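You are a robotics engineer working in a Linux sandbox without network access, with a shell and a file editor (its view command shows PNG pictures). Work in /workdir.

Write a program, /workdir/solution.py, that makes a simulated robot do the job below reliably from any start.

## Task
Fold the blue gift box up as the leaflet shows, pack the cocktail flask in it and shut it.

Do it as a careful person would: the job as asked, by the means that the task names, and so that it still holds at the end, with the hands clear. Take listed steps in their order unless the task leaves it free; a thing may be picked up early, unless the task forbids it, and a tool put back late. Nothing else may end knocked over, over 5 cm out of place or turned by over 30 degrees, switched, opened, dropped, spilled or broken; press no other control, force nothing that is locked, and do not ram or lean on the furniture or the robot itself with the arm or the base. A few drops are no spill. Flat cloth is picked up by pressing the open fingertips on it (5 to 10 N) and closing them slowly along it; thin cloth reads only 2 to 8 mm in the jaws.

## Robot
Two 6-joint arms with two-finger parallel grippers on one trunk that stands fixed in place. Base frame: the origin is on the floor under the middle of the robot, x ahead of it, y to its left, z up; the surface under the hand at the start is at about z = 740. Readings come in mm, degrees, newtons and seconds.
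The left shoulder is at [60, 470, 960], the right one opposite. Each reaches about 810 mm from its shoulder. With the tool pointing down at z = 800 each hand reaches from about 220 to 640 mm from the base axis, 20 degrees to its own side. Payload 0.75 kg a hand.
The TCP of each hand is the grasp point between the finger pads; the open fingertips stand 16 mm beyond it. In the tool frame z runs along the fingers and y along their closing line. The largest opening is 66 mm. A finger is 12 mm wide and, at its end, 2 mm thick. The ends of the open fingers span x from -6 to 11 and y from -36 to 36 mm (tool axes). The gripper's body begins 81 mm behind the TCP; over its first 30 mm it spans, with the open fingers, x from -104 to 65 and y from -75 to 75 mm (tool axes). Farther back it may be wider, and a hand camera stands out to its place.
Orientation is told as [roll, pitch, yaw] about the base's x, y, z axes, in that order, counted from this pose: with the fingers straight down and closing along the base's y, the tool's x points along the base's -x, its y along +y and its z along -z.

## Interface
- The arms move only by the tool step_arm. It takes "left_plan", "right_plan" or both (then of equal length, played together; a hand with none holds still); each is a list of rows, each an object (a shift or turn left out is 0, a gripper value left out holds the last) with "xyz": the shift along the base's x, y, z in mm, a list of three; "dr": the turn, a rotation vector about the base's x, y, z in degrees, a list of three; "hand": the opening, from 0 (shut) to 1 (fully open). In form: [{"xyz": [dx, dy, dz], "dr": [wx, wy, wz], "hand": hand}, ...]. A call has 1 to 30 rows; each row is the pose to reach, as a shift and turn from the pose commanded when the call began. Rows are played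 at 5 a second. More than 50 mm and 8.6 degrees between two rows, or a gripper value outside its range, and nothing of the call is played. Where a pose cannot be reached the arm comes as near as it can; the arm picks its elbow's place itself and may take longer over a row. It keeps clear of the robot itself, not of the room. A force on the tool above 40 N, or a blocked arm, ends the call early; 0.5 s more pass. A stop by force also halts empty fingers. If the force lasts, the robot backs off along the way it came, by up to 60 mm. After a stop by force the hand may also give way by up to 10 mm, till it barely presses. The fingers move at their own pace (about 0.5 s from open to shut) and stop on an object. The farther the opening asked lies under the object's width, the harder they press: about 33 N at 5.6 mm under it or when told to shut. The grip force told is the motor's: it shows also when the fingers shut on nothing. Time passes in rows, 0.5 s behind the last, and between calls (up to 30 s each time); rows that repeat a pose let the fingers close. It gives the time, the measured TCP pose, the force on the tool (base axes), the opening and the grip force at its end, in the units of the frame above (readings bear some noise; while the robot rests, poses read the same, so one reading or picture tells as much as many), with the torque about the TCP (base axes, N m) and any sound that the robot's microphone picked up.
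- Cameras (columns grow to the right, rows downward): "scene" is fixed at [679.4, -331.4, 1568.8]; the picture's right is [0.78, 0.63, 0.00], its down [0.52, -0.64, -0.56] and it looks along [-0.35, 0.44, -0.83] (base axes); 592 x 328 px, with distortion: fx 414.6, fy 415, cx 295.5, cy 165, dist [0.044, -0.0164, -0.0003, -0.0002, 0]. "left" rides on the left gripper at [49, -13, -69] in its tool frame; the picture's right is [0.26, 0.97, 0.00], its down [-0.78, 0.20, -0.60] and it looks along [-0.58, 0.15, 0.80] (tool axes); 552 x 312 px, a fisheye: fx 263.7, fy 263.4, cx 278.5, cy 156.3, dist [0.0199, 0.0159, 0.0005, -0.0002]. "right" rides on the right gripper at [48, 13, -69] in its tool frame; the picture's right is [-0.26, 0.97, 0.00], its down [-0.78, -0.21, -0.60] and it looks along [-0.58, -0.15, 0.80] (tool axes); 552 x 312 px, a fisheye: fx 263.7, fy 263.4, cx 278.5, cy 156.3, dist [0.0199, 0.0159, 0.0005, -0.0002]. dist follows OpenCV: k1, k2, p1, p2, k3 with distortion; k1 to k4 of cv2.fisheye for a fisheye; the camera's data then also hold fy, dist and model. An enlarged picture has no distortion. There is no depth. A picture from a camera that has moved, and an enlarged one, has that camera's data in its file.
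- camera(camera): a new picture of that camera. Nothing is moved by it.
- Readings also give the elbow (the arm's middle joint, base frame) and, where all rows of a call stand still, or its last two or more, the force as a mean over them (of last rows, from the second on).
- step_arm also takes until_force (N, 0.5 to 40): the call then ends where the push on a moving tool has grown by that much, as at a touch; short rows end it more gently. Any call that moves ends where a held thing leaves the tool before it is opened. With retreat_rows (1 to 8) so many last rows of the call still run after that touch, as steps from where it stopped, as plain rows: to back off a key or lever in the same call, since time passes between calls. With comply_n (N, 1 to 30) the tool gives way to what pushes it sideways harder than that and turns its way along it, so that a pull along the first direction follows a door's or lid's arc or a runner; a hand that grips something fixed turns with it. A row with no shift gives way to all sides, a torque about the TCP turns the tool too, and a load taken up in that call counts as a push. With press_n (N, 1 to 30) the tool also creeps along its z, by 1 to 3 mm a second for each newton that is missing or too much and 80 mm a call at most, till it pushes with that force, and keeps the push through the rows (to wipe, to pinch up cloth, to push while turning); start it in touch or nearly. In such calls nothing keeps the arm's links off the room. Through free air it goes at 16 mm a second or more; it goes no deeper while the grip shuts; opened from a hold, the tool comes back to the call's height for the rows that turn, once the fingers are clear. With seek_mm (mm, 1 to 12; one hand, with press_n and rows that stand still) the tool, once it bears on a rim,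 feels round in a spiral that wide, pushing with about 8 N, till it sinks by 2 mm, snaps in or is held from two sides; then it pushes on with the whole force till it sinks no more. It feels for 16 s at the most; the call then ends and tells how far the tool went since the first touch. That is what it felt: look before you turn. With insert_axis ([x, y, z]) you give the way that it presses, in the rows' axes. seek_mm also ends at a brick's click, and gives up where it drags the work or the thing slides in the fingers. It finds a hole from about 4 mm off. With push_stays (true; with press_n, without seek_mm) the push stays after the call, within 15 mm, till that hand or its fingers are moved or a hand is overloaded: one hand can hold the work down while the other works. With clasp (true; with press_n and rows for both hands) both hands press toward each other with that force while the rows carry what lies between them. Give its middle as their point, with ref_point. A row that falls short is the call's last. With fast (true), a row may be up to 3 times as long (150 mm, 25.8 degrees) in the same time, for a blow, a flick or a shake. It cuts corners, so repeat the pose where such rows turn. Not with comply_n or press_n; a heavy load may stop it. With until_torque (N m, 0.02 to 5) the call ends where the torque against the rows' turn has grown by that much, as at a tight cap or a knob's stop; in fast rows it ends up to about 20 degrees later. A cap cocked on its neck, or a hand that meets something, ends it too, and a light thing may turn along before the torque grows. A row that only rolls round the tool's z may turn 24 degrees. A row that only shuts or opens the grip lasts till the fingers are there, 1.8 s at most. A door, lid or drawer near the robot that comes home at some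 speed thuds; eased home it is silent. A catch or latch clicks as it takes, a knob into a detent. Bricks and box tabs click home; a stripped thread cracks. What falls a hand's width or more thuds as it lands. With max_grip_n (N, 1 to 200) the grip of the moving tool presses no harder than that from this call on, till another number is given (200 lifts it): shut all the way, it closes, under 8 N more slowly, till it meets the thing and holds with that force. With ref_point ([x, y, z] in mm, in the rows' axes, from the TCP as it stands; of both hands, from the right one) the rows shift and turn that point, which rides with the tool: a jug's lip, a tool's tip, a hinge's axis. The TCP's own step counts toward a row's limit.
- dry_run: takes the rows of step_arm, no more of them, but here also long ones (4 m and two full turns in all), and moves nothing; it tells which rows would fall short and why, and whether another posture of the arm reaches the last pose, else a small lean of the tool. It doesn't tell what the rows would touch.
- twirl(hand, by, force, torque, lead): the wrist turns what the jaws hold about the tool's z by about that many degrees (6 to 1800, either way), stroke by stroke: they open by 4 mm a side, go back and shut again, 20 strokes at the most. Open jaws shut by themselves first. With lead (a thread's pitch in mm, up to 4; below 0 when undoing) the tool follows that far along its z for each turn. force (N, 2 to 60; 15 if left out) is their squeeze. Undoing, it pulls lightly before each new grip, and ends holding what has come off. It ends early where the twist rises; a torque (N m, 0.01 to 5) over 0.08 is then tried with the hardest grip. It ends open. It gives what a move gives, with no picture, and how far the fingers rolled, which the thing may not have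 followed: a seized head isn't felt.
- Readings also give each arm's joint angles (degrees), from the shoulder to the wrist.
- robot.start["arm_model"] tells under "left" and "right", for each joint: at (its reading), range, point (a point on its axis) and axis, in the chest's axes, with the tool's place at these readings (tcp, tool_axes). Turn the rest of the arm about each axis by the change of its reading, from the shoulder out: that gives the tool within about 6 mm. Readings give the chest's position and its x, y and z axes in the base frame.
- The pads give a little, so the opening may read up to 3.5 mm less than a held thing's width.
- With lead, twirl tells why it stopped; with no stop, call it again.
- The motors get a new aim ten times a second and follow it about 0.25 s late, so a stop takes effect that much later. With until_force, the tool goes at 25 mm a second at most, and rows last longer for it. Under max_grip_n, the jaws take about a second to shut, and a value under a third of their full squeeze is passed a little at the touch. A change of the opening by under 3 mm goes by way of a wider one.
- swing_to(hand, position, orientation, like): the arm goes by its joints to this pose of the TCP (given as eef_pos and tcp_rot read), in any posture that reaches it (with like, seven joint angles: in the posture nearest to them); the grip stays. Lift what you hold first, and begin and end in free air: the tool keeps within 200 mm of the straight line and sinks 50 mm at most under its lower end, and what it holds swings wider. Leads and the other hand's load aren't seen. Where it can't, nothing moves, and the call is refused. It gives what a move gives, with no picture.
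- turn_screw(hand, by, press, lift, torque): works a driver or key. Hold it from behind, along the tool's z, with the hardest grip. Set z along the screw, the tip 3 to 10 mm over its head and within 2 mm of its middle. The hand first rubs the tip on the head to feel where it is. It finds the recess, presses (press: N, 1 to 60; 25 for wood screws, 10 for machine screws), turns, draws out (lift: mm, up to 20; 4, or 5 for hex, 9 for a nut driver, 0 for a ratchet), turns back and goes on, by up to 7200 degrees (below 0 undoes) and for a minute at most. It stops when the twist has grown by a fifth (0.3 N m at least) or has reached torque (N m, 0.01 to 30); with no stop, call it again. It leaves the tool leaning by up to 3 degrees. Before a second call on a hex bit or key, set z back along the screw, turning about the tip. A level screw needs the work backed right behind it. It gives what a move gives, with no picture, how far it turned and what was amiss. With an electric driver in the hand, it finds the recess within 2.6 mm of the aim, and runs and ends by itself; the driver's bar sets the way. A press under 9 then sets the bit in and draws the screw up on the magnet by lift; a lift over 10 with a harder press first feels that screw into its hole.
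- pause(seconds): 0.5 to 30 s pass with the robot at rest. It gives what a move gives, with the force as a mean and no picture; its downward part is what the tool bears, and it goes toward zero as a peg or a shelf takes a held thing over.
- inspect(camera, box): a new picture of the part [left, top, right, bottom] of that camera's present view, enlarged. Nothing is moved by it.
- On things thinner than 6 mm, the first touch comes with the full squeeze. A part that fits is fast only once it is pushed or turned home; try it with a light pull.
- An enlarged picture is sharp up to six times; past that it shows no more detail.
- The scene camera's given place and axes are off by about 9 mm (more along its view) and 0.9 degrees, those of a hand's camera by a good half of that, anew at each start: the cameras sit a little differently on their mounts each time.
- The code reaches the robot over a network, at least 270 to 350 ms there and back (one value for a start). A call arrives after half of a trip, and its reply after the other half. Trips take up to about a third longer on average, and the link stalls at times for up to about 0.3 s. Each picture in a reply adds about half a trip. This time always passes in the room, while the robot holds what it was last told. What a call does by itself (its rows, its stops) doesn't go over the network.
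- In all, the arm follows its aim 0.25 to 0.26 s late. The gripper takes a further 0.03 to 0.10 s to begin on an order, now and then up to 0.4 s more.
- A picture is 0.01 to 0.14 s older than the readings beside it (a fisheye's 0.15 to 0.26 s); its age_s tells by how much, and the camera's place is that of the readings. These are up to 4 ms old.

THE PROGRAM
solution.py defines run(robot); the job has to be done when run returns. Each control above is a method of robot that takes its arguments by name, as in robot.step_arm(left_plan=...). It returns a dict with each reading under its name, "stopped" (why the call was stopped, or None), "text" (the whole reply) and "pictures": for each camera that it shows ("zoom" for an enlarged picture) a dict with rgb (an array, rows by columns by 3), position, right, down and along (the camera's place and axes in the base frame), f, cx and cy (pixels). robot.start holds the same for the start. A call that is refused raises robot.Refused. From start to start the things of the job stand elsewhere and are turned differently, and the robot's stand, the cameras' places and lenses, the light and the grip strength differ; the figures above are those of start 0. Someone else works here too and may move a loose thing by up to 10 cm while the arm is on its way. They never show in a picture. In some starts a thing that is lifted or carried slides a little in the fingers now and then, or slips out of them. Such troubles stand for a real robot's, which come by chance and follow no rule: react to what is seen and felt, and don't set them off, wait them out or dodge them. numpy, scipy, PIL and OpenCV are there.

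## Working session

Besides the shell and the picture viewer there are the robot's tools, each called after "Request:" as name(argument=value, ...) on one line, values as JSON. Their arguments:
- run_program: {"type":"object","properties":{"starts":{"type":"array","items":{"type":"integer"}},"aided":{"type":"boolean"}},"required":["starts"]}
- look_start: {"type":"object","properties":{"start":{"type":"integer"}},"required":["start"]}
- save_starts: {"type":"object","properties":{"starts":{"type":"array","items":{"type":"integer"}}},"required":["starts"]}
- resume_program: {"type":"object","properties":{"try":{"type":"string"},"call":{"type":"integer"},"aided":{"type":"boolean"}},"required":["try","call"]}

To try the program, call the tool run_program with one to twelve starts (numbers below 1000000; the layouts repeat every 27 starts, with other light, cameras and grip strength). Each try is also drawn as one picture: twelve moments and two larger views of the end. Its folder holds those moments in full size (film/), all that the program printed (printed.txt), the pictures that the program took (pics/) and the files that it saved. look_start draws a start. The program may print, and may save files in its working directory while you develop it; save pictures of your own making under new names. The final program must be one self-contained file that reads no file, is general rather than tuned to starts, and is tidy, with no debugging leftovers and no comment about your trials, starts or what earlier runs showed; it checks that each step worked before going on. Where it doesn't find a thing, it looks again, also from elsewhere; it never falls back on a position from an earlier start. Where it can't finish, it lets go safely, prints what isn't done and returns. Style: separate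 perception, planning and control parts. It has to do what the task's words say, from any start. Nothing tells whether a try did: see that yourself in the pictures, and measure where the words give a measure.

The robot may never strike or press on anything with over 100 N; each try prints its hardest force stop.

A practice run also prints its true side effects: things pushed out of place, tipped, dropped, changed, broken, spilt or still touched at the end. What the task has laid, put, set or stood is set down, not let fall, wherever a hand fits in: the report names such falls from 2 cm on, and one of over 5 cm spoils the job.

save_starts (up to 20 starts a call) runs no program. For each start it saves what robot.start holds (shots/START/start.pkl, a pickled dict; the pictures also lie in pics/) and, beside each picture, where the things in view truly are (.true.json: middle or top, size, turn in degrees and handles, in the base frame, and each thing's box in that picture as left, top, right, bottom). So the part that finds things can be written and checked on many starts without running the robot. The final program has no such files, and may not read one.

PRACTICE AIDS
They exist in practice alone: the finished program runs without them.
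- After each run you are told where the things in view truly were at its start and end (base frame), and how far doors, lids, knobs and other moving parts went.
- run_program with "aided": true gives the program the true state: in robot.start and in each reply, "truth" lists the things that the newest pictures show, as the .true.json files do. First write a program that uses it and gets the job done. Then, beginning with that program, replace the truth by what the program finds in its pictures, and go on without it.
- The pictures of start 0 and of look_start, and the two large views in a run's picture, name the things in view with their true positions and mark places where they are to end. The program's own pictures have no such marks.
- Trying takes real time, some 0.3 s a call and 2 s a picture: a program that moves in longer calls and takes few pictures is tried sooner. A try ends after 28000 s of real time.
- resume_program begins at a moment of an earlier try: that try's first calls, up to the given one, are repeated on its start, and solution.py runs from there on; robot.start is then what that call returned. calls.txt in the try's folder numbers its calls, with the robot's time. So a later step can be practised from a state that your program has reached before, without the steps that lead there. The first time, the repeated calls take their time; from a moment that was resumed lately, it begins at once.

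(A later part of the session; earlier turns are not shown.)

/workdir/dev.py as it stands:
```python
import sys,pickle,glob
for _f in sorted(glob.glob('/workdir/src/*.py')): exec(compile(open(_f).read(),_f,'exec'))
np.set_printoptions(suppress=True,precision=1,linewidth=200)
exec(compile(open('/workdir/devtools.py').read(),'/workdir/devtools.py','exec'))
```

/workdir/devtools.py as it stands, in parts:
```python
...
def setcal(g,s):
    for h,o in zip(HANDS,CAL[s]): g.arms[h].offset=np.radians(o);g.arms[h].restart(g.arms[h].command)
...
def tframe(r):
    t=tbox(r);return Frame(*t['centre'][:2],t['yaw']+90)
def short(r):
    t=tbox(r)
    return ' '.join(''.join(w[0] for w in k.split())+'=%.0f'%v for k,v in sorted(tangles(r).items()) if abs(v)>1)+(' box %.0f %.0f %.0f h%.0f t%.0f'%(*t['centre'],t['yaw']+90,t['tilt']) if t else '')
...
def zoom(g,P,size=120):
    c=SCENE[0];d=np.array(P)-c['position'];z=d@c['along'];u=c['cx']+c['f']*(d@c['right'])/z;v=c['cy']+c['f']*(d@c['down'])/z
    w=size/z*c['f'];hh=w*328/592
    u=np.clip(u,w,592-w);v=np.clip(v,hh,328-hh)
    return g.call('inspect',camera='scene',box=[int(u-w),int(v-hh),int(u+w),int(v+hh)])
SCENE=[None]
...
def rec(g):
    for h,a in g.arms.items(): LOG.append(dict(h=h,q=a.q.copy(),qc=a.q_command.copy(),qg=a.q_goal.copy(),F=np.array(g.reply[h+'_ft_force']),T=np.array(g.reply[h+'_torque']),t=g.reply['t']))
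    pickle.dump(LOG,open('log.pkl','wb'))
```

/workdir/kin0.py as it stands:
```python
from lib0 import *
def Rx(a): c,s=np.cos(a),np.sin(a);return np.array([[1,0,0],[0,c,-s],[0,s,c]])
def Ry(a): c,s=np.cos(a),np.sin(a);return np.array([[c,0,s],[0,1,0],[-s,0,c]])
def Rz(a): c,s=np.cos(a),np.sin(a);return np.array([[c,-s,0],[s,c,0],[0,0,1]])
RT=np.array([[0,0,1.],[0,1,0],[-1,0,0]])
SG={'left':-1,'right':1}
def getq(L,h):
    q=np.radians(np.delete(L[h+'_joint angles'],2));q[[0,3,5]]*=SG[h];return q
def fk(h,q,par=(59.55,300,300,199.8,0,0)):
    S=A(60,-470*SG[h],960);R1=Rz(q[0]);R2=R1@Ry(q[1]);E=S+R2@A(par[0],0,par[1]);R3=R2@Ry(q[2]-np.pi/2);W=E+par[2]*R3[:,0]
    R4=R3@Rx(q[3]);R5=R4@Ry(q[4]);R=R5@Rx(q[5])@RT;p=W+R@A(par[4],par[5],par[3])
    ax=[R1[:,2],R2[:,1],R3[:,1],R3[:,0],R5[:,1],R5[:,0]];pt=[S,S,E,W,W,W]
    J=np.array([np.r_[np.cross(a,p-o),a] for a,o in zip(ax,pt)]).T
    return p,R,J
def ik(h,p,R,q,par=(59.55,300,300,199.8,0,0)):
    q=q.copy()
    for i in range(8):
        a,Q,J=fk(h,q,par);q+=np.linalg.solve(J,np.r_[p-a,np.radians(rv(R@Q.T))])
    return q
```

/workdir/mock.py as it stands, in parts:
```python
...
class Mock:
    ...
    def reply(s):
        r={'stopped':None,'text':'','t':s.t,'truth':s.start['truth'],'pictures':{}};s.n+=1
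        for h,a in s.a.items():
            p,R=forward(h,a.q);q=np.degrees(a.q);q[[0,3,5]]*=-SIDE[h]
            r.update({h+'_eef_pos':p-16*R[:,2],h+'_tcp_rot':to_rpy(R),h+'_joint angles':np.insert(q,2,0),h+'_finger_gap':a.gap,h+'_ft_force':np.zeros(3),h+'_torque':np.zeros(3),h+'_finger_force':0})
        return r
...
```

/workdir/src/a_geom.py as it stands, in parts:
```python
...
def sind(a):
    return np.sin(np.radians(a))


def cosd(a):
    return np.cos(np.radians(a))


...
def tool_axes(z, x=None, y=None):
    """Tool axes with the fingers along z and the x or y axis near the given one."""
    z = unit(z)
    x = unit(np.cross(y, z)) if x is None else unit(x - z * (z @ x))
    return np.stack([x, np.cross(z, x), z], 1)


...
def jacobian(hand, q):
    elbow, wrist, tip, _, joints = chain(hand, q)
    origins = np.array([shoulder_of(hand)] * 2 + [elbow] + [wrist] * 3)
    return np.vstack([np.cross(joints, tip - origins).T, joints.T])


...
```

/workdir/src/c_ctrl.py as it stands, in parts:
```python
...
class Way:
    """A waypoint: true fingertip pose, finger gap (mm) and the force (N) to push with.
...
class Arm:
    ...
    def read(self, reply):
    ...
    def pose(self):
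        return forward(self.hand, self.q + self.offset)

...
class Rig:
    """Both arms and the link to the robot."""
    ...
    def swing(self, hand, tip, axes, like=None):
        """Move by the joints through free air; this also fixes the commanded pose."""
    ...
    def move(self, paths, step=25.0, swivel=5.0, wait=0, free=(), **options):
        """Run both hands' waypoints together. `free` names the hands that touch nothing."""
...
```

```bash
cd /workdir && cat src/a_geom.py src/c_ctrl.py mock.py
```

```text
import numpy as np
import cv2
from scipy.ndimage import map_coordinates
from scipy.optimize import least_squares
from scipy.spatial.transform import Rotation

# ----------------------------------------------------------------------------
# Geometry and kinematics (mm; angles in degrees unless they are joint angles)
# ----------------------------------------------------------------------------
HANDS = ("left", "right")
SIDE = {"left": 1, "right": -1}
TABLE_Z = 740.0
TIP = 16.0
MAX_GAP = 66.0
TOOL_DOWN = np.diag([-1.0, 1.0, -1.0])
FLANGE = np.array([[0.0, 0, 1], [0, 1, 0], [-1, 0, 0]])
JOINT_MIN = np.radians([-175, -104, 2, -175, -105, -175])
JOINT_MAX = np.radians([175, 70, 178, 175, 126, 175])
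UPPER_ARM, FOREARM, HAND_LENGTH = (59.55, 0.0, 300.0), 300.0, 199.8 + TIP


def vec(*values):
    return np.array(values, float)


def unit(v):
    v = np.asarray(v, float)
    return v / (np.linalg.norm(v) + 1e-12)


def sind(a):
    return np.sin(np.radians(a))


def cosd(a):
    return np.cos(np.radians(a))


def wrap(a):
    return (a + 180.0) % 360.0 - 180.0


def turn(rotvec):
    return cv2.Rodrigues(np.radians(np.asarray(rotvec, float)))[0]


def turn_of(matrix):
    return Rotation.from_matrix(matrix).as_rotvec(degrees=True)


def rot_x(a):
    c, s = np.cos(a), np.sin(a)
    return np.array([[1, 0, 0], [0, c, -s], [0, s, c]])


def rot_y(a):
    c, s = np.cos(a), np.sin(a)
    return np.array([[c, 0, s], [0, 1, 0], [-s, 0, c]])


def rot_z(a):
    c, s = np.cos(a), np.sin(a)
    return np.array([[c, -s, 0], [s, c, 0], [0, 0, 1]])


def from_rpy(rpy):
    return Rotation.from_euler("xyz", rpy, degrees=True).as_matrix() @ TOOL_DOWN


def to_rpy(axes):
    return Rotation.from_matrix(axes @ TOOL_DOWN).as_euler("xyz", degrees=True)


def tool_axes(z, x=None, y=None):
    """Tool axes with the fingers along z and the x or y axis near the given one."""
    z = unit(z)
    x = unit(np.cross(y, z)) if x is None else unit(x - z * (z @ x))
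    return np.stack([x, np.cross(z, x), z], 1)


def shoulder_of(hand):
    return vec(60.0, 470.0 * SIDE[hand], 960.0)


def chain(hand, q):
    """Elbow, wrist, fingertip, tool axes and the six joint axes."""
    waist = rot_z(q[0])
    upper = waist @ rot_y(q[1])
    fore = upper @ rot_y(q[2] - np.pi / 2)
    pitched = fore @ rot_x(q[3]) @ rot_y(q[4])
    axes = pitched @ rot_x(q[5]) @ FLANGE
    elbow = shoulder_of(hand) + upper @ UPPER_ARM
    wrist = elbow + FOREARM * fore[:, 0]
    joints = np.array([waist[:, 2], upper[:, 1], fore[:, 1], fore[:, 0], pitched[:, 1], pitched[:, 0]])
    return elbow, wrist, wrist + HAND_LENGTH * axes[:, 2], axes, joints


def forward(hand, q):
    """Pose of the point midway between the fingertips."""
    return chain(hand, q)[2:4]


def jacobian(hand, q):
    elbow, wrist, tip, _, joints = chain(hand, q)
    origins = np.array([shoulder_of(hand)] * 2 + [elbow] + [wrist] * 3)
    return np.vstack([np.cross(joints, tip - origins).T, joints.T])


def inverse(hand, tip, axes, near):
    """Joint angles (elbow up) for a fingertip pose, nearest to `near`; None if out of reach."""
    d = tip - HAND_LENGTH * axes[:, 2] - shoulder_of(hand)
    upper, span = np.linalg.norm(UPPER_ARM), np.linalg.norm(d)
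    if not 60.0 < span < upper + FOREARM - 0.5:
        return None
    kink = np.arctan2(UPPER_ARM[0], UPPER_ARM[2])
    q0 = np.arctan2(d[1], d[0])
    q1 = (np.arctan2(np.hypot(d[0], d[1]), d[2]) - kink
          - np.arccos((upper ** 2 + span ** 2 - FOREARM ** 2) / (2 * upper * span)))
    q2 = np.pi + kink - np.arccos((upper ** 2 + FOREARM ** 2 - span ** 2) / (2 * upper * FOREARM))
    m = (rot_z(q0) @ rot_y(q1 + q2 - np.pi / 2)).T @ axes @ FLANGE.T
    options = []
    for s in (1, -1):
        q = vec(q0, q1, q2, np.arctan2(s * m[1, 0], -s * m[2, 0]),
                s * np.arccos(np.clip(m[0, 0], -1, 1)), np.arctan2(s * m[0, 1], s * m[0, 2]))
        options.append(near + (q - near + np.pi) % (2 * np.pi) - np.pi)
    return min(options, key=lambda q: np.abs(q - near).sum())


class Frame:
    """A frame lying on the table: x, y and heading."""

    def __init__(self, x, y, heading):
        self.origin = vec(x, y, TABLE_Z)
        self.heading = float(heading)
        self.axes = rot_z(np.radians(heading))

    def __call__(self, *p):
        return self.origin + self.dir(*p)

    def dir(self, *p):
        return (np.asarray(p[0], float) if len(p) == 1 else vec(*p)) @ self.axes.T

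    def local(self, p):
        return (np.asarray(p) - self.origin) @ self.axes

    def params(self):
        return vec(self.origin[0], self.origin[1], self.heading)


# ----------------------------------------------------------------------------
# Control: arms that follow true fingertip poses in spite of offsets and friction
# ----------------------------------------------------------------------------
FRICTION = np.radians([0.16, 0.78, 0.39, 0.18, 0.18, 0.2])
STIFFNESS = 1000.0 * vec(260, 265, 227, 25, 60, 12)
SAG = np.radians([0.0, -2.25, -1.65, -9.0, -4.0, 0.0]) / 1000.0
ROWS_PER_CALL = 30


class Trouble(Exception):
    """A step did not work."""


class Way:
    """A waypoint: true fingertip pose, finger gap (mm) and the force (N) to push with.

    At a waypoint with `rest` the command no longer leads the joints' friction."""

    def __init__(self, tip=None, axes=None, gap=None, push=None, rest=False, rows=1):
        self.tip, self.axes, self.gap, self.push, self.rest, self.rows = tip, axes, gap, push, rest, rows


class Arm:
    def __init__(self, hand):
        self.hand = hand
        self.offset = np.zeros(6)
        self.bias = np.zeros(6)
        self.slip = np.zeros(6)
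        self.push = np.zeros(3)
        self.q = self.gap = self.command = self.goal = self.q_goal = self.q_command = None

    def read(self, reply):
        q = np.radians(np.delete(reply[self.hand + "_joint angles"], 2))
        q[[0, 3, 5]] *= -SIDE[self.hand]
        axes = from_rpy(reply[self.hand + "_tcp_rot"])
        self.read_pose = np.asarray(reply[self.hand + "_eef_pos"]) + TIP * axes[:, 2], axes
        tip, model_axes = forward(self.hand, q)
        weight = vec(1, 1, 1, 60, 60, 60)
        error = np.r_[self.read_pose[0] - TIP * axes[:, 2] - tip + TIP * model_axes[:, 2],
                      np.radians(turn_of(axes @ model_axes.T))] * weight
        jac = jacobian(self.hand, q) * weight[:, None]
        self.q = q + np.linalg.solve(jac.T @ jac + 60.0 ** 2 * np.eye(6), jac.T @ error)
        self.gap = reply[self.hand + "_finger_gap"]
        self.force = np.asarray(reply[self.hand + "_ft_force"])

    @property
    def pose(self):
        return forward(self.hand, self.q + self.offset)

    @property
    def tip(self):
        return self.pose[0]

    def restart(self, command=None):
        """Forget the goal, after the robot has set the commanded pose itself."""
        self.command = command or self.read_pose
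        self.q_command = inverse(self.hand, *self.command, self.q)
        self.goal, self.q_goal = self.pose, self.q.copy()
        self.push = np.zeros(3)
        self.slip = np.clip((self.q_command - self.q - self.sag(self.q)) / FRICTION, -1, 1)

    def sag(self, q):
        jac = jacobian(self.hand, q)
        centre = -125.0 * forward(self.hand, q)[1][:, 2]
        return -SAG * (jac[2] + np.cross(jac[3:].T, centre)[:, 2]) + self.bias

    def joints_for(self, tip, axes, near):
        q = inverse(self.hand, tip, axes, near + self.offset)
        if q is None or np.any(q - self.offset < JOINT_MIN) or np.any(q - self.offset > JOINT_MAX):
            raise Trouble("the %s arm cannot reach %s" % (self.hand, np.round(tip)))
        return q - self.offset

    def commands(self, rows, free):
        """Joint commands for rows of (tip, axes, gap, push), led by friction, sag and load."""
        out, last, slip = [], self.q if free else self.q_goal, self.slip
        for tip, axes, gap, push, lead in rows:
            q = self.joints_for(tip, axes, last)
            load = jacobian(self.hand, q)[:3].T @ push / STIFFNESS
            slip = lead * np.clip(slip + (q - last) / (0.08 * FRICTION), -1, 1)
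            out.append((q + self.sag(q) + load + slip * FRICTION, q, slip, gap))
            last = q
        return out

    def learn(self, q_before):
        """Update the joint bias from a move through free air."""
        lead = self.q_command - self.q - self.sag(self.q)
        moved = (self.q - q_before) * self.slip > np.radians(0.12)
        rest = lead - np.clip(lead, -FRICTION, FRICTION)
        self.bias += np.where(moved, 0.6 * (lead - self.slip * FRICTION), 0.8 * rest)

    def load(self):
        """Joint torques (N mm) beyond friction that the arm exerts."""
        lead = self.q_command - self.q - self.sag(self.q)
        return (lead - np.clip(lead, -FRICTION, FRICTION)) * STIFFNESS


class Rig:
    """Both arms and the link to the robot."""

    def __init__(self, robot):
        self.robot = robot
        self.arms = {hand: Arm(hand) for hand in HANDS}
        self.sounds = []
        self.take(robot.start)
        for arm in self.arms.values():
            arm.restart()

    def take(self, reply):
        self.reply = reply
        if "left_eef_pos" in reply:
            for arm in self.arms.values():
                arm.read(reply)
        return reply

    def call(self, name, **arguments):
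        return self.take(getattr(self.robot, name)(**arguments))

    def swing(self, hand, tip, axes, like=None):
        """Move by the joints through free air; this also fixes the commanded pose."""
        arm = self.arms[hand]
        q = arm.joints_for(tip, axes, arm.q if like is None else like)
        command = forward(hand, q + arm.sag(q))
        angles = np.degrees(q)
        angles[[0, 3, 5]] *= -SIDE[hand]
        self.call("swing_to", hand=hand, position=(command[0] - TIP * command[1][:, 2]).tolist(),
                  orientation=to_rpy(command[1]).tolist(), like=np.insert(angles, 2, 0.0).tolist())
        arm.restart(command)

    def rows_for(self, paths, step, swivel):
        rows = {hand: [] for hand in paths}
        state = {hand: (*self.arms[hand].goal, None, self.arms[hand].push) for hand in paths}
        for i in range(max(len(path) for path in paths.values())):
            legs, count = {}, 1
            for hand, path in paths.items():
                way, (tip, axes, gap, push) = path[min(i, len(path) - 1)], state[hand]
                state[hand] = (tip if way.tip is None else np.asarray(way.tip, float),
                               axes if way.axes is None else way.axes, way.gap,
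                               np.zeros(3) if way.push is None else np.asarray(way.push, float))
                shift, spin = state[hand][0] - tip, turn_of(state[hand][1] @ axes.T)
                legs[hand] = tip, axes, push, shift, spin, not way.rest
                count = max(count, way.rows if i < len(path) else 1, int(np.ceil(np.linalg.norm(shift) / step - 0.01)),
                            int(np.ceil(np.linalg.norm(spin) / swivel - 0.01)))
            for hand, (tip, axes, push, shift, spin, lead) in legs.items():
                for f in np.arange(1, count + 1) / count:
                    rows[hand].append((tip + f * shift, turn(f * spin) @ axes, state[hand][2],
                                       push + f * (state[hand][3] - push), lead))
        return rows

    def move(self, paths, step=25.0, swivel=5.0, wait=0, free=(), **options):
        """Run both hands' waypoints together. `free` names the hands that touch nothing."""
        paths = {h: p if isinstance(p, list) else [p] for h, p in paths.items()}
        rows = self.rows_for(paths, step, swivel)
        rows = {hand: r + r[-1:] * wait for hand, r in rows.items()}
        for first in range(0, len(next(iter(rows.values()))), ROWS_PER_CALL):
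            plans, ends = {}, {}
            for hand, part in rows.items():
                arm, part = self.arms[hand], part[first:first + ROWS_PER_CALL]
                commands = arm.commands(part, hand in free)
                plans[hand + "_plan"] = [self.row(arm, q, gap) for q, _, _, gap in commands]
                ends[hand] = part[-1], commands[-1], commands[-2][1] if len(part) > 1 else arm.q
            reply = self.call("step_arm", **plans, **options)
            if reply["stopped"]:
                for hand in rows:
                    self.arms[hand].restart()
                return False
            for hand, (row, (q_command, q, slip, _), q_before) in ends.items():
                arm = self.arms[hand]
                arm.goal, arm.push = row[:2], row[3]
                arm.q_command, arm.q_goal, arm.slip = q_command, q, slip
                arm.command = forward(hand, q_command)
                if hand in free:
                    arm.learn(q_before)
        return True

    @staticmethod
    def row(arm, q, gap):
        tip, axes = forward(arm.hand, q)
        shift = tip - TIP * axes[:, 2] - arm.command[0] + TIP * arm.command[1][:, 2]
        row = {"xyz": shift.tolist(), "dr": turn_of(axes @ arm.command[1].T).tolist()}
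        if gap is not None:
            row["hand"] = float(np.clip(gap / MAX_GAP, 0, 1))
        return row


# offline kinematic stand-in for the robot: python3 mock.py START [file]
import sys,pickle,json,os,copy,runpy
exec(open('/workdir/dev.py').read())
class Mock:
    class Refused(Exception): pass
    def __init__(s,st,grip=None):
        d='/workdir/shots/%d/'%(st%27);s.start=pickle.load(open(d+'start.pkl','rb'))
        s.start['truth']=json.load(open(d+'pics/000_scene.true.json'))['things']
        s.a={h:Arm(h) for h in HANDS};s.t=0;s.n=0;s.trace=[]
        for a in s.a.values(): a.read(s.start);a.restart();a.hand_cmd=1
    def reply(s):
        r={'stopped':None,'text':'','t':s.t,'truth':s.start['truth'],'pictures':{}};s.n+=1
        for h,a in s.a.items():
            p,R=forward(h,a.q);q=np.degrees(a.q);q[[0,3,5]]*=-SIDE[h]
            r.update({h+'_eef_pos':p-16*R[:,2],h+'_tcp_rot':to_rpy(R),h+'_joint angles':np.insert(q,2,0),h+'_finger_gap':a.gap,h+'_ft_force':np.zeros(3),h+'_torque':np.zeros(3),h+'_finger_force':0})
        return r
    def go(s,a,p,R,near=None):
        q=inverse(a.hand,p,R,a.q if near is None else near)
        if q is None: print('MOCK: out of reach',a.hand,p);return
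        q=q-a.sag(q);a.q=q-np.clip(q-a.q,-FRICTION,FRICTION)
    def step_arm(s,left_plan=None,right_plan=None,**k):
        n=len(left_plan or right_plan);assert n<=30
        last={h:(np.zeros(3),np.eye(3)) for h in HANDS};base={h:s.a[h].command for h in HANDS}
        for i in range(n):
            for h,pl in zip(HANDS,(left_plan,right_plan)):
                if not pl: continue
                a=s.a[h];r=pl[i];d=np.array(r['xyz']);T=turn(r['dr']);m=3 if k.get('fast') else 1
                if np.linalg.norm(d-last[h][0])>50*m or np.linalg.norm(turn_of(T@last[h][1].T))>8.6*m: raise s.Refused('row too long %s %d'%(h,i))
                last[h]=d,T;R=T@base[h][1];p=base[h][0]-16*base[h][1][:,2]+d+16*R[:,2]
                s.go(a,p,R);a.command=p,R
                if 'hand' in r:a.gap=66*r['hand']
            s.trace.append((s.n,{h:(a.q.copy(),a.gap) for h,a in s.a.items()}))
        s.t+=.2*n+.9;return s.reply()
    def swing_to(s,hand,position,orientation,like):
        a=s.a[hand];R=from_rpy(orientation);p=np.array(position)+16*R[:,2];q=np.radians(np.delete(like,2));q[[0,3,5]]*=-SIDE[hand]
        s.go(a,p,R,q);a.command=p,R;s.t+=2;return s.reply()
    def pause(s,seconds): s.t+=seconds;return s.reply()
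    def camera(s,camera,**k):
        r=s.reply();r['pictures']={camera:s.start['pictures'][camera],'zoom':s.start['pictures'][camera]};return r
    inspect=camera
if __name__=='__main__':
    st=int(sys.argv[1]);d='/tmp/mock_start%d'%st;os.makedirs(d,exist_ok=True);os.chdir(d)
    m=Mock(st);runpy.run_path(sys.argv[2] if len(sys.argv)>2 else '/workdir/solution.py')['run'](m);print('MOCK done: %d calls %.0f s'%(m.n,m.t))
```

Request:
run_program(starts=[25], aided=true)

```text
start 25: the program ran to its end; ended at 63 s after 24 calls; force stops 0; side effects: none; picture: runs/027_start25/film.png
truly, at the start (base frame, mm): blue gift box middle [365.0, 58.0, 741.0], turned -31.0 degrees; cocktail flask middle [637.0, 93.0, 752.0], turned -133.0 degrees; blue gift box inside top [367.0, 61.0, 743.0], turned -31.0 degrees; blue gift box left lid wing middle [363.0, 238.0, 741.0], turned to 0.0 degrees (shut 90.0, open 0.0); blue gift box lid middle [444.0, 188.0, 741.0], turned to -0.0 degrees (shut 90.0, open 0.0); blue gift box tuck flap middle [482.0, 249.0, 741.0], turned to -0.0 degrees (shut 90.0, open 0.0); blue gift box left back ear middle [313.0, 178.0, 741.0], turned to 0.0 degrees (shut 90.0, open 0.0); blue gift box back wall middle [405.0, 124.0, 741.0], turned to -0.0 degrees (shut 90.0, open 0.0); blue gift box right front ear middle [417.0, -62.0, 741.0], turned to -0.0 degrees (shut 90.0, open 0.0); blue gift box front wall middle [325.0, -8.0, 741.0], turned to 0.0 degrees (shut 90.0, open 0.0); leaflet middle [544.0, 420.0, 873.0], turned -36.0 degrees; blue gift box right lid wing middle [526.0, 139.0, 741.0], turned to 0.0 degrees (shut 90.0, open 0.0); blue gift box left outer wall middle [268.0, 117.0, 741.0], turned to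 -0.0 degrees (shut 90.0, open 0.0); blue gift box left wall top middle [243.0, 132.0, 741.0], turned to -0.0 degrees (shut 90.0, open 0.0); blue gift box right outer wall middle [463.0, -1.0, 741.0], turned to -0.0 degrees (shut 90.0, open 0.0); blue gift box right back ear middle [496.0, 67.0, 741.0], turned to 0.0 degrees (shut 90.0, open 0.0)
truly, at the end (base frame, mm): blue gift box middle [363.0, 60.0, 742.0], turned -34.0 degrees; cocktail flask middle [637.0, 93.0, 752.0], turned -133.0 degrees; blue gift box inside top [365.0, 64.0, 743.0], turned -34.0 degrees; blue gift box left front ear middle [232.0, 58.0, 744.0], turned to 0.1 degrees (shut 90.0, open 0.0); blue gift box front wall middle [320.0, -3.0, 745.0], turned to 7.1 degrees (shut 90.0, open 0.0); blue gift box right front ear middle [409.0, -62.0, 744.0], turned to -0.0 degrees (shut 90.0, open 0.0); blue gift box left outer wall middle [268.0, 124.0, 742.0], turned to 0.1 degrees (shut 90.0, open 0.0); blue gift box left wall top middle [244.0, 141.0, 742.0], turned to -0.0 degrees (shut 90.0, open 0.0); blue gift box left inner wall middle [221.0, 156.0, 742.0], turned to -0.0 degrees (shut 90.0, open 0.0); blue gift box left back ear middle [316.0, 183.0, 742.0], turned to 0.0 degrees (shut 90.0, open 0.0); blue gift box right outer wall middle [457.0, -4.0, 742.0], turned to 0.7 degrees (shut 90.0, open 0.0); blue gift box back wall middle [406.0, 124.0, 742.0], turned to 0.0 degrees (shut 90.0, open 0.0); blue gift box right wall top middle [481.0, -20.0, 742.0], turned to -0.1 degrees (shut 90.0, open 0.0); blue gift box right inner wall middle [504.0, -36.0, 743.0], turned to -0.0 degrees (shut 90.0, open 0.0); blue gift box right back ear middle [494.0, 63.0, 742.0], turned to 0.0 degrees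 (shut 90.0, open 0.0); blue gift box left lid wing middle [370.0, 241.0, 742.0], turned to 0.0 degrees (shut 90.0, open 0.0)
truly, parts that move: blue gift box left lid wing turns from 90 (shut) to 0 (open) degrees: 0 at the start, 0 to 0 on the way, 0 at the end; blue gift box lid turns from 90 (shut) to 0 (open) degrees: -0 at the start, -0 to -0 on the way, -0 at the end; blue gift box tuck flap turns from 90 (shut) to 0 (open) degrees: -0 at the start, -0 to -0 on the way, -0 at the end; blue gift box left back ear turns from 90 (shut) to 0 (open) degrees: 0 at the start, 0 to 0 on the way, 0 at the end; blue gift box back wall turns from 90 (shut) to 0 (open) degrees: -0 at the start, -0 to -0 on the way, 0 at the end; blue gift box right front ear turns from 90 (shut) to 0 (open) degrees: -0 at the start, -0 to -0 on the way, -0 at the end; blue gift box front wall turns from 90 (shut) to 0 (open) degrees: 0 at the start, 0 to 7.1 on the way, 7.1 at the end; blue gift box right lid wing turns from 90 (shut) to 0 (open) degrees: 0 at the start, 0 to 0 on the way, 0 at the end
shut15 [-101.6   54.5    0.4] [-39.5  54.6   2.6] F [-6. -9. 26.] g62.2 12.9  box 364 57 741 h59 t0 
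tilt [-79.9  58.1  25.4] [-38.   56.    3.5] F [-3. -6. 22.] g47.3 0.1  box 364 58 741 h58 t0 
open [-95.5  57.2  44.6] [-39.8  57.4  12.5] F [-2. -6. -6.] g64.3 0.0  box 364 58 742 h58 t0 
shut15 [-101.6   56.     0.6] [-41.4  55.9   2.9] F [-3. -2. 24.] g60.2 13.0  box 364 59 741 h58 t0 
tilt [-82.3  59.3  25.9] [-40.4  57.1   3.7] F [-3. -7. 19.] g47.4 0.1  box 363 59 741 h57 t0 
open [-97.2  57.   43.4] [-41.5  56.8  11.2] F [-2. -6. -6.] g64.3 0.3  box 363 59 742 h57 t0 
shut15 [-101.6   55.7    0.4] [-41.1  55.6   2.6] F [-5. -5. 25.] g60.5 12.6  box 363 60 741 h57 t0 
tilt [-83.1  59.7  25.3] [-41.   57.2   3.4] F [-2. -4. 23.] g47.5 0.0 fw=7 box 363 60 741 h56 t0 
open [-98.7  57.8  45.3] [-43.   57.8  13. ] F [-3. -7. -6.] g64.4 0.1 fw=7 box 363 60 742 h56 t0
```

```bash
cd /workdir && cat vis0.py tmp/cal.py
```

```text
from kin0 import *
from scipy.optimize import least_squares
from scipy.ndimage import map_coordinates
HALF=[(246.7,0),(246.7,52),(245,60),(240.5,66.5),(234,70.7),(226,72),(202.5,72),(202.5,77.5),(195.5,78.5),(181,118.5),(147.5,118.5),(124.5,105.5),(116,98.5),(110,91),(106,84),(104.8,77.5),
 (102.8,77.5),(102.8,85),(100.5,85.5),(99,107),(84.5,131.5),(59,131.5),(55,127.5),(55,86),(52,86),(53,95),(53,139.4),(48.7,140),(45.5,194),(10,194),(8.5,196.5),(-8.5,196.5),(-10,194),(-45.5,194),(-48.7,140),(-53,139.4),(-53,95),(-52,86),(-55,86),(-55,127.5),(-59,131.5),(-84.5,131.5),(-99,107),(-100.5,85.5),(-102,85),(-102,10.7),(-96.5,9.2),(-92.7,5.3),(-91.3,0)]
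OUT=np.array(HALF+[(x,-y) for x,y in HALF[-2:0:-1]],float)
def sample(poly,step=5,minlen=8):
    P=[];N=[]
    for a,b in zip(poly,np.roll(poly,-1,0)):
        L=np.linalg.norm(b-a)
        if L<minlen: continue
        n=max(1,int((L-3)/step));t=(np.arange(n)+.5)/n*(L-3)/L+1.5/L
        P+=list(a+t[:,None]*(b-a));N+=[A(b[1]-a[1],a[0]-b[0])/L]*n
    return np.array(P),np.array(N)
def camR(c): 
    R=np.stack([c['right'],c['down'],c['along']],1);u,_,v=np.linalg.svd(R);return u@v
def proj(c,Pc):
    x,y,z=Pc[...,0],Pc[...,1],Pc[...,2];m=c.get('model')
    if m=='fisheye':
        r=np.hypot(x,y)+1e-9;t=np.arctan2(r,z);k=c['dist'];s=t*(1+k[0]*t**2+k[1]*t**4+k[2]*t**6+k[3]*t**8)/r;u,v=x*s,y*s
    else:
        z=np.maximum(z,1e-3);u,v=x/z,y/z
        if m=='radial':
            k=c['dist'];r=np.minimum(u*u+v*v,1.5);s=1+k[0]*r+k[1]*r*r+k[4]*r**3;u,v=u*s+2*k[2]*u*v+k[3]*(r+2*u*u),v*s+k[2]*(r+2*v*v)+2*k[3]*u*v
    return np.stack([c['cx']+c['f']*u,c['cy']+c.get('fy',c['f'])*v],-1)
def blueness(rgb):
    f=cv2.GaussianBlur(rgb.astype('f4'),(0,0),.7);return (f[...,2]-f[...,0])/(f[...,2]+f[...,0]+20),f.max(2)
def edges(c,S,R,t,P,N,rad):
    uv=proj(c,(P-t)@R);n=proj(c,(P+N-t)@R)-uv
    T=np.c_[-N[:,1],N[:,0],N[:,2]];tg=proj(c,(P+T-t)@R)-uv;tg/=np.linalg.norm(tg,axis=1)[:,None]+1e-9
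    n=n-tg*(n*tg).sum(1)[:,None];n/=np.linalg.norm(n,axis=1)[:,None]+1e-9
    o=np.arange(-rad-4,rad+4.1,.5);q=uv[:,None]+o[None,:,None]*n[:,None]
    s=map_coordinates(S,[q[...,1],q[...,0]],order=1,cval=0)
    a,b=s[:,:-12],s[:,12:]
    sc=np.minimum(a-.06,-b-.04);g=(s[:,4:-8]-s[:,8:-4])*(sc>0)*np.exp(-.5*(o[6:-6]/(rad*1.0))**2)
    k=g.argmax(1);i=np.arange(len(P));ok=g[i,k]>.05
    k2=np.clip(k[:,None]+np.arange(0,13),0,len(o)-1);w=s[i[:,None],k2];fr=np.clip((w-w[:,-1:])/(w[:,:1]-w[:,-1:]+1e-6),0,1)
    d=o[k]+(fr.sum(1)-.5)*.5
    return ok,uv+d[:,None]*n,n
def fitcam(c,B,rads=(40,30,20,12,8,5,3,3)):
    S,V=blueness(c['rgb']);S=S*(V>.35*np.percentile(V,90))
    p,n=sample(OUT);P=np.c_[p,np.full(len(p),2.)]@B.R.T+B.c;N=np.c_[n,0*n[:,0]]@B.R.T
    R0_,t0=camR(c),np.array(c['position']);x=np.zeros(6)
    for rad in rads:
        ok,e,nn=edges(c,S,Rv(x[3:])@R0_,t0+x[:3],P,N,rad)
        if ok.sum()<15: return None
        f=lambda x:np.r_[((proj(c,(P[ok]-t0-x[:3])@(Rv(x[3:])@R0_))-e[ok])*nn[ok]).sum(1),x[:3]/(20 if rad<10 else 3),x[3:]/6]
        r=least_squares(f,x,loss='soft_l1' if rad>10 else 'cauchy',f_scale=max(.6,rad/8));x=r.x
    res=r.fun[:-6];cov=np.linalg.inv(r.jac.T@r.jac)*.25
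    return x,(abs(res)<1).sum(),ok.sum(),np.median(abs(res)),np.sqrt(np.diag(cov)),(p[ok],res,e[ok],nn[ok])
def draw(c,B,x):
    im=cv2.resize(c['rgb'][...,::-1],None,fx=2,fy=2);p,n=sample(OUT,2,0);P=np.c_[p,np.full(len(p),2.)]@B.R.T+B.c
    for u in proj(c,(P-c['position']-x[:3])@(Rv(x[3:])@camR(c)))*2+.5:
        if abs(u).max()<3000: cv2.circle(im,(int(u[0]),int(u[1])),1,(0,0,255),-1)
    return im
def truthframe(T):
    T={t['name'][14:]:t for t in T if t['name'].startswith('blue')}
    M={'':(0,0),'back wall':(77,0),'front wall':(-76.8,0),'lid':(152.3,0),'tuck flap':(224.3,0)}
    for s,n in((1,'left '),(-1,'right ')):
        for k,v in{'back ear':(75.6,107.15),'front ear':(-75.7,107.15),'inner wall':(0,170.9),'lid wing':(153.4,95.25),'outer wall':(0,114.05),'wall top':(0,142.9)}.items(): M[n+k]=(v[0],s*v[1])
    a=np.array([M[k] for k in M if k in T]);b=np.array([T[k]['centre'][:2] for k in M if k in T])
    z=((b-b.mean(0))@[1,1j]*np.conj((a-a.mean(0))@[1,1j])).sum();th=np.degrees(np.angle(z))
    return Frame(b.mean(0)-Rv([0,0,th])[:2,:2]@a.mean(0),th)
import sys;sys.path.insert(0,'.')
from vis0 import *
np.set_printoptions(precision=2)
ALL=pickle.load(open('tmp/pnp.pkl','rb'))
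def grav(h,q):
    p,R,J=fk(h,q); W=p-199.8*R[:,2];c=W+90*R[:,2]-15*R[:,0];g=A(0,0,-1)
    return np.array([(J[:3,j]+np.cross(J[3:,j],c-p))@g/1000 for j in range(6)])
for st in (25,9,21):
  for h in('left','right'):
    D=[a for a in ALL if a[0]==st and a[1]==h]
    pre=[]
    for _,_,q,c,x,(p,res,e,nn),B,o in D:
        L=o[2];tp=np.array(L[h+'_eef_pos']);R=rpy2R(L[h+'_tcp_rot']);q=ik(h,tp,R,q)
        J=fk(h,q)[2].copy();J[:3]/=1000;T=-J.T@np.r_[L[h+'_ft_force'],L[h+'_torque']]
        m=abs(res)<1
        pre.append((q,R.T@(c['position']-tp),R.T@camR(c),c,np.c_[p[m],np.full(m.sum(),2.)]@B.R.T+B.c,e[m],nn[m],grav(h,q),x))
    def pose(x,d,mode):
        q,ct,cR,c,P,e,nn,g,_=d
        dq=x[:6]+(x[12:18]*g if mode>=1 else 0)+(x[18:24]*np.tanh(g/.01) if mode>=2 else 0)
        p,R,_=fk(h,q+np.radians(dq));return p+R@(ct+x[6:9]),R@Rv(x[9:12])@cR,p,R
    for mode in (0,1,2):
        def f(x):
            r=[]
            for d in pre:
                t,R,_,_=pose(x,d,mode);r.append(((proj(d[3],(d[4]-t)@R)-d[5])*d[6]).sum(1))
            return np.r_[np.concatenate(r),x[:6]/3,x[6:9]/4,x[9:12]/.5,x[12:18]/10,x[18:]/1]
        r=least_squares(f,np.zeros(24));x=r.x
        er=[]
        for d in pre:
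            t,R,p,Rt=pose(x,d,mode);t2=d[3]['position']+d[8][:3];R2=Rv(d[8][3:])@camR(d[3]);pt=t+R[:,2]*150
            er.append(np.r_[t2+R2@R.T@(pt-t)-pt,rv(R2@R.T)])
        print(st,h[0],mode,'px %.2f'%r.fun[:-24].std(),'dq',x[:6],'cam',x[6:12],*(['g',x[13:18]] if mode else []),*(['bl',x[19:24]] if mode>1 else []),'err',np.std(er,0)[:3])
```

View /workdir/runs/027_start25/film.png

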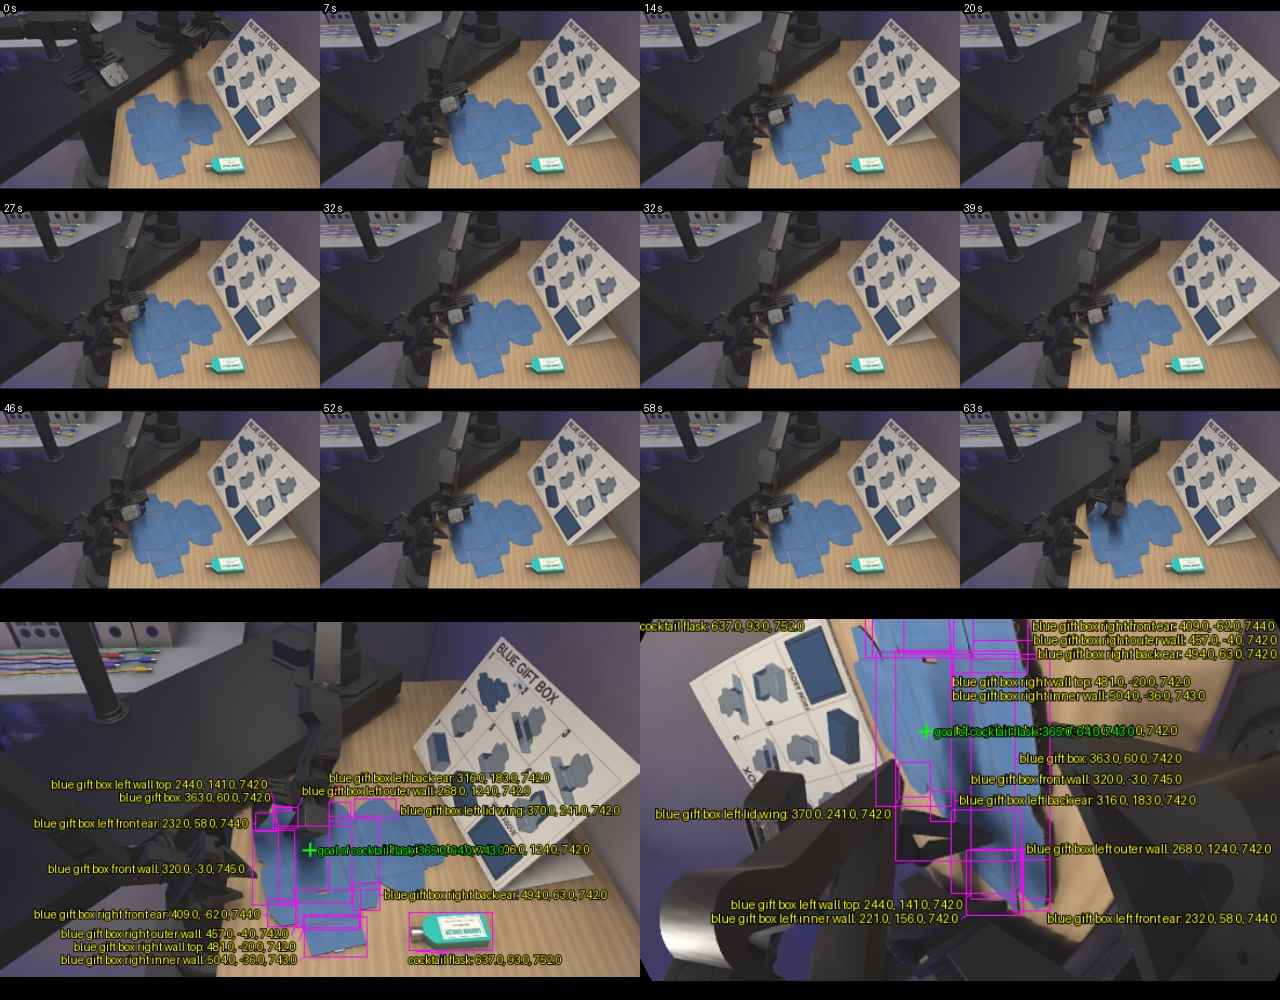

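```bash
cd /workdir && python3 - <<'E'
s=open('src/c_ctrl.py').read()
s=s.replace('''    At a waypoint with `rest` the command no longer leads the joints' friction."""

    def __init__(self, tip=None, axes=None, gap=None, push=None, rest=False, rows=1):
        self.tip, self.axes, self.gap, self.push, self.rest, self.rows = tip, axes, gap, push, rest, rows
''','''    The force acts at the point `at`. With `rest` the command no longer leads the joints' friction."""

    def __init__(self, tip=None, axes=None, gap=None, push=(0, 0, 0), at=None, rest=False, rows=1):
        self.tip, self.axes, self.gap, self.rest, self.rows = tip, axes, gap, rest, rows
        self.push = np.r_[push, np.zeros(3) if at is None else np.cross(at - tip, push)]
''')
s=s.replace("self.push = np.zeros(3)","self.push = np.zeros(6)")
s=s.replace("jacobian(self.hand, q)[:3].T @ push","jacobian(self.hand, q).T @ push")
s=s.replace('''way.gap,
                               np.zeros(3) if way.push is None else np.asarray(way.push, float))''','''way.gap, way.push)''')
open('src/c_ctrl.py','w').write(s)
E
cat > solution.py <<'E'
exec(open('/workdir/dev.py').read())
def run(robot):
    g=Rig(robot);setcal(g,25);B=tframe(robot.start);SCENE[0]=robot.start['pictures']['scene'];L,R='left','right'
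    g.swing(L,*g.arms[L].pose);g.swing(R,*g.arms[R].pose)
    def pinch(h,name,H,u,Lf,N,P=26,xs=1,phis=(5,10,16,22,30,38)):
        A=g.arms[h];B=tframe(g.reply);H=B(*H,0);u=B.dir(*u,0);up=vec(0,0,1)
        def W(a,s,z,which,gp=66,P=0,**k):
            RR=tool_axes(-u*sind(a)-up*cosd(a),y=u*xs)
            o=RR[:,1]*xs*gp/2;tip=H+u*s+up*z-which*o
            return Way(tip,RR,push=[0,0,-P],at=tip-o,**k)
        def tips():
            o=A.pose[1][:,1]*xs*A.gap/2
            return [vec((p-H)@u,(p-H)@np.cross(up,u),p[2]-740) for p in (A.tip+o,A.tip-o)]
        def lg(t): print(t,*tips(),'F',vec(A.force@u,A.force[2]).round(),'g%.1f'%A.gap,g.reply[h+'_finger_force'],short(g.reply),g.reply['stopped'] or '')
        g.move({h:[W(3,Lf+4,70,1,gap=66)]},step=35,swivel=6,free=[h],max_grip_n=200)
        g.move({h:[W(3,Lf+4,25,1)]},free=[h])
        g.move({h:[W(3,Lf+4,8,1)]},free=[h])
        x=Lf+3-66
        g.move({h:[W(2.3,x,4,-1),W(2.0,x,2.5,-1,rest=True),W(2.0,x,2.5,-1,P=P,rest=True,rows=3)]},step=4);lg(name+' down')
        g.move({h:W(2.0,x+1.5,2.5,-1,63,P=P,gap=40,rest=True,rows=5)},max_grip_n=N);lg('shut%d'%N)
        x=tips()[1][0];gp=A.gap
        for ph in phis:
            g.move({h:W(-ph,x,3,-1,A.gap-.5,P=P)},swivel=2.5);lg('tilt%d'%ph)
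            if A.gap<45: break
        g.move({h:[W(-ph,x,3,-1,64,gap=66,rows=2),W(-ph,x,15,-1,64),W(-ph/2,x,70,-1,64)]},max_grip_n=200);lg('open')
    pinch(L,'lbe',(72,85),(0,1),46.5,10)
    pinch(L,'lw',(162,77),(0,1),41.5,12)
    g.move({L:Way(vec(350,330,950))},free=[L])
    pinch(R,'rfe',(-72,-85),(0,-1),46.5,6)
    zoom(g,B(0,0,20),200)
E
python3 mock.py 25 | tail -30
```

```text
lbe down [ 67.3  -5.5 -12. ] [  1.3  -5.7 -13.7] F [0. 0.] g66.0 0  box 365 58 741 h59 t0 
shut10 [ 54.3  -5.5 -12.3] [ 14.3  -5.7 -13.3] F [0. 0.] g40.0 0  box 365 58 741 h59 t0 
tilt5 [ 72.1  -6.8 -10.1] [ 32.5  -6.9 -16. ] F [0. 0.] g40.0 0  box 365 58 741 h59 t0 
open [79.3 -0.  72.8] [13.4 -0.  69.9] F [0. 0.] g66.0 0  box 365 58 741 h59 t0 
lw down [ 63.1  -1.7 -11.5] [ -2.9  -1.7 -13.4] F [0. 0.] g66.0 0  box 365 58 741 h59 t0 
shut12 [ 50.1  -1.7 -11.9] [ 10.1  -1.7 -13. ] F [0. 0.] g40.0 0  box 365 58 741 h59 t0 
tilt5 [68.7 -2.5 -9.4] [ 29.2  -2.4 -15.3] F [0. 0.] g40.0 0  box 365 58 741 h59 t0 
open [75.1 -0.  72.8] [ 9.2 -0.  69.9] F [0. 0.] g66.0 0  box 365 58 741 h59 t0 
rfe down [ 51.7 -17.2 -26.2] [-14.3 -17.7 -24.5] F [0. 0.] g66.0 0  box 365 58 741 h59 t0 
shut6 [ 38.7 -17.3 -25.9] [ -1.3 -17.6 -24.8] F [0. 0.] g40.0 0  box 365 58 741 h59 t0 
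tilt5 [ 33.2 -22.4 -30. ] [ -6.7 -22.4 -32.6] F [0. 0.] g40.0 0  box 365 58 741 h59 t0 
open [63.6 -0.1 72.7] [-2.3 -0.1 69.9] F [0. 0.] g66.0 0  box 365 58 741 h59 t0 
MOCK done: 25 calls 46 s
```

```bash
cd /workdir && cat >> devtools.py <<'E'

_move=Rig.move
def _rmove(g,*a,**k):
    r=_move(g,*a,**k)
    if r: rec(g)
    return r
Rig.move=_rmove
E
python3 mock.py 25 | tail -1
```

```text
MOCK done: 25 calls 46 s
```

Request:
run_program(starts=[25], aided=true)

```text
start 25: the program crashed; ended at 72 s after 31 calls; force stops 0; side effects: w box front is still touched; w box right front ear is still touched; picture: runs/028_start25/film.png
truly, at the start (base frame, mm): blue gift box middle [365.0, 58.0, 741.0], turned -31.0 degrees; cocktail flask middle [637.0, 93.0, 752.0], turned -133.0 degrees; blue gift box inside top [367.0, 61.0, 743.0], turned -31.0 degrees; blue gift box left lid wing middle [363.0, 238.0, 741.0], turned to 0.0 degrees (shut 90.0, open 0.0); blue gift box lid middle [444.0, 188.0, 741.0], turned to -0.0 degrees (shut 90.0, open 0.0); blue gift box tuck flap middle [482.0, 249.0, 741.0], turned to -0.0 degrees (shut 90.0, open 0.0); blue gift box left back ear middle [313.0, 178.0, 741.0], turned to 0.0 degrees (shut 90.0, open 0.0); blue gift box back wall middle [405.0, 124.0, 741.0], turned to -0.0 degrees (shut 90.0, open 0.0); blue gift box right front ear middle [417.0, -62.0, 741.0], turned to -0.0 degrees (shut 90.0, open 0.0); blue gift box front wall middle [325.0, -8.0, 741.0], turned to 0.0 degrees (shut 90.0, open 0.0); leaflet middle [544.0, 420.0, 873.0], turned -36.0 degrees; blue gift box right lid wing middle [526.0, 139.0, 741.0], turned to 0.0 degrees (shut 90.0, open 0.0); blue gift box left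 outer wall middle [268.0, 117.0, 741.0], turned to -0.0 degrees (shut 90.0, open 0.0); blue gift box left wall top middle [243.0, 132.0, 741.0], turned to -0.0 degrees (shut 90.0, open 0.0); blue gift box right outer wall middle [463.0, -1.0, 741.0], turned to -0.0 degrees (shut 90.0, open 0.0); blue gift box right back ear middle [496.0, 67.0, 741.0], turned to 0.0 degrees (shut 90.0, open 0.0)
truly, at the end (base frame, mm): blue gift box middle [367.0, 57.0, 742.0], turned -31.0 degrees; cocktail flask middle [637.0, 93.0, 752.0], turned -133.0 degrees; blue gift box inside top [369.0, 60.0, 743.0], turned -31.0 degrees; blue gift box right front ear middle [420.0, -63.0, 745.0], turned to 8.5 degrees (shut 90.0, open 0.0); blue gift box right outer wall middle [465.0, -1.0, 742.0], turned to 0.3 degrees (shut 90.0, open 0.0); blue gift box right wall top middle [490.0, -16.0, 742.0], turned to -0.0 degrees (shut 90.0, open 0.0); blue gift box front wall middle [328.0, -9.0, 741.0], turned to 0.1 degrees (shut 90.0, open 0.0); blue gift box right inner wall middle [514.0, -30.0, 742.0], turned to -0.0 degrees (shut 90.0, open 0.0); blue gift box right back ear middle [498.0, 67.0, 742.0], turned to 0.4 degrees (shut 90.0, open 0.0); blue gift box back wall middle [406.0, 123.0, 742.0], turned to -0.1 degrees (shut 90.0, open 0.0); blue gift box left front ear middle [236.0, 47.0, 742.0], turned to 0.0 degrees (shut 90.0, open 0.0); blue gift box left outer wall middle [269.0, 115.0, 742.0], turned to 0.0 degrees (shut 90.0, open 0.0); blue gift box right lid wing middle [527.0, 140.0, 742.0], turned to 0.4 degrees (shut 90.0, open 0.0); blue gift box left lid wing middle [364.0, 237.0, 744.0], turned to 6.4 degrees (shut 90.0, open 0.0); blue gift box lid middle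 [445.0, 188.0, 742.0], turned to 0.1 degrees (shut 90.0, open 0.0); leaflet middle [544.0, 420.0, 873.0], turned -36.0 degrees
truly, parts that move: blue gift box left lid wing turns from 90 (shut) to 0 (open) degrees: 0 at the start, -1.9 to 21.1 on the way, 6.4 at the end; blue gift box lid turns from 90 (shut) to 0 (open) degrees: -0 at the start, -0 to 0.1 on the way, 0.1 at the end; blue gift box tuck flap turns from 90 (shut) to 0 (open) degrees: -0 at the start, -0 to 0.4 on the way, 0.4 at the end; blue gift box left back ear turns from 90 (shut) to 0 (open) degrees: 0 at the start, 0 to 53 on the way, 22.6 at the end; blue gift box back wall turns from 90 (shut) to 0 (open) degrees: -0 at the start, -0.1 to 0.1 on the way, -0.1 at the end; blue gift box right front ear turns from 90 (shut) to 0 (open) degrees: -0 at the start, -0 to 8.5 on the way, 8.5 at the end; blue gift box front wall turns from 90 (shut) to 0 (open) degrees: 0 at the start, 0 to 0.1 on the way, 0.1 at the end; blue gift box right lid wing turns from 90 (shut) to 0 (open) degrees: 0 at the start, 0 to 0.4 on the way, 0.4 at the end
lbe=16 box 365 58 742 h59 t0 
tilt16 [46.1 -2.1 19.3] [-13.6  -2.3   2.5] F [ 8. 29.] g62.0 8.4 lbe=24 box 365 58 742 h59 t0 
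tilt22 [42.9 -2.1 24.7] [-13.6  -2.3   2.1] F [ 8. 31.] g60.8 8.9 lbe=32 box 365 58 742 h59 t0 
tilt30 [38.1 -2.4 31.3] [-13.4  -2.5   2.1] F [12. 32.] g59.2 8.6 lbe=43 box 365 58 742 h59 t0 
tilt38 [32.  -2.5 36.9] [-13.3  -2.7   2.3] F [15. 36.] g57.0 8.4 lbe=53 box 365 58 742 h59 t0 
open [48.1  0.7 90.9] [-14.2   0.5  69.2] F [-11.  -3.] g66.0 0.0 lbe=23 box 365 57 742 h59 t0 
lw down [45.3 -0.   1.1] [-18.8  -0.6   3.2] F [-4. 24.] g64.2 0.0 lbe=23 llw=-2 box 366 58 742 h59 t0 
shut12 [44.9  0.1  1.1] [-8.1 -0.5  1.8] F [ 4. 32.] g53.0 10.9 lbe=23 box 366 58 742 h59 t0 
tilt5 [44.6 -0.1  6.2] [-7.8 -0.6  1.6] F [ 3. 25.] g52.6 11.6 lbe=23 llw=7 box 366 58 742 h59 t0 
tilt10 [43.7 -0.1 10.4] [-7.7 -0.5  1.4] F [ 6. 27.] g52.2 9.9 lbe=23 llw=13 box 366 58 742 h59 t0 
tilt16 [41.8 -0.6 15.7] [-7.7 -1.   1.5] F [ 7. 28.] g51.5 9.9 lbe=23 llw=21 box 366 58 742 h59 t0 
tilt22 [30.8 -1.2 15.7] [-5.6 -1.4  1.7] F [ 2. 23.] g39.0 0.1 lbe=23 llw=6 box 365 59 742 h59 t0 
open [54.1  0.3 82.9] [-10.6   0.2  70.5] F [-9. -4.] g65.9 0.2 lbe=23 llw=6 box 367 57 742 h59 t0 
rfe down [51.1 -0.8  1.2] [-14.8  -1.    3.2] F [ 1. 27.] g66.0 0.1 llw=6 box 367 57 742 h59 t0 
shut6 [47.1 -0.4  1.4] [-14.8  -0.8   3.2] F [-3. 26.] g61.9 4.4 llw=6 box 367 57 742 h59 t0 
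tilt5 [46.6 -0.4  8.2] [-14.6  -0.8   3.3] F [ 2. 20.] g61.4 6.1 llw=6 rfe=8 box 367 57 742 h59 t0 
Traceback (most recent call last):
  File "solution.py", line 29, in run
    pinch(R,'rfe',(-72,-85),(0,-1),46.5,6)
    ~~~~~^^^^^^^^^^^^^^^^^^^^^^^^^^^^^^^^^
  File "solution.py", line 23, in pinch
    g.move({h:W(-ph,x,3,-1,A.gap-.5,P=P)},swivel=2.5);lg('tilt%d'%ph)
    ~~~~~~^^^^^^^^^^^^^^^^^^^^^^^^^^^^^^^^^^^^^^^^^^^
  File "/workdir/devtools.py", line 29, in _rmove
    r=_move(g,*a,**k)
  File "/workdir/src/c_ctrl.py", line 158, in move
    commands = arm.commands(part, hand in free)
  File "/workdir/src/c_ctrl.py", line 78, in commands
    q = self.joints_for(tip, axes, last)
  File "/workdir/src/c_ctrl.py", line 71, in joints_for
    raise Trouble("the %s arm cannot reach %s" % (self.hand, np.round(tip)))
<run_path>.Trouble: the right arm cannot reach [416. -56. 748.]
```

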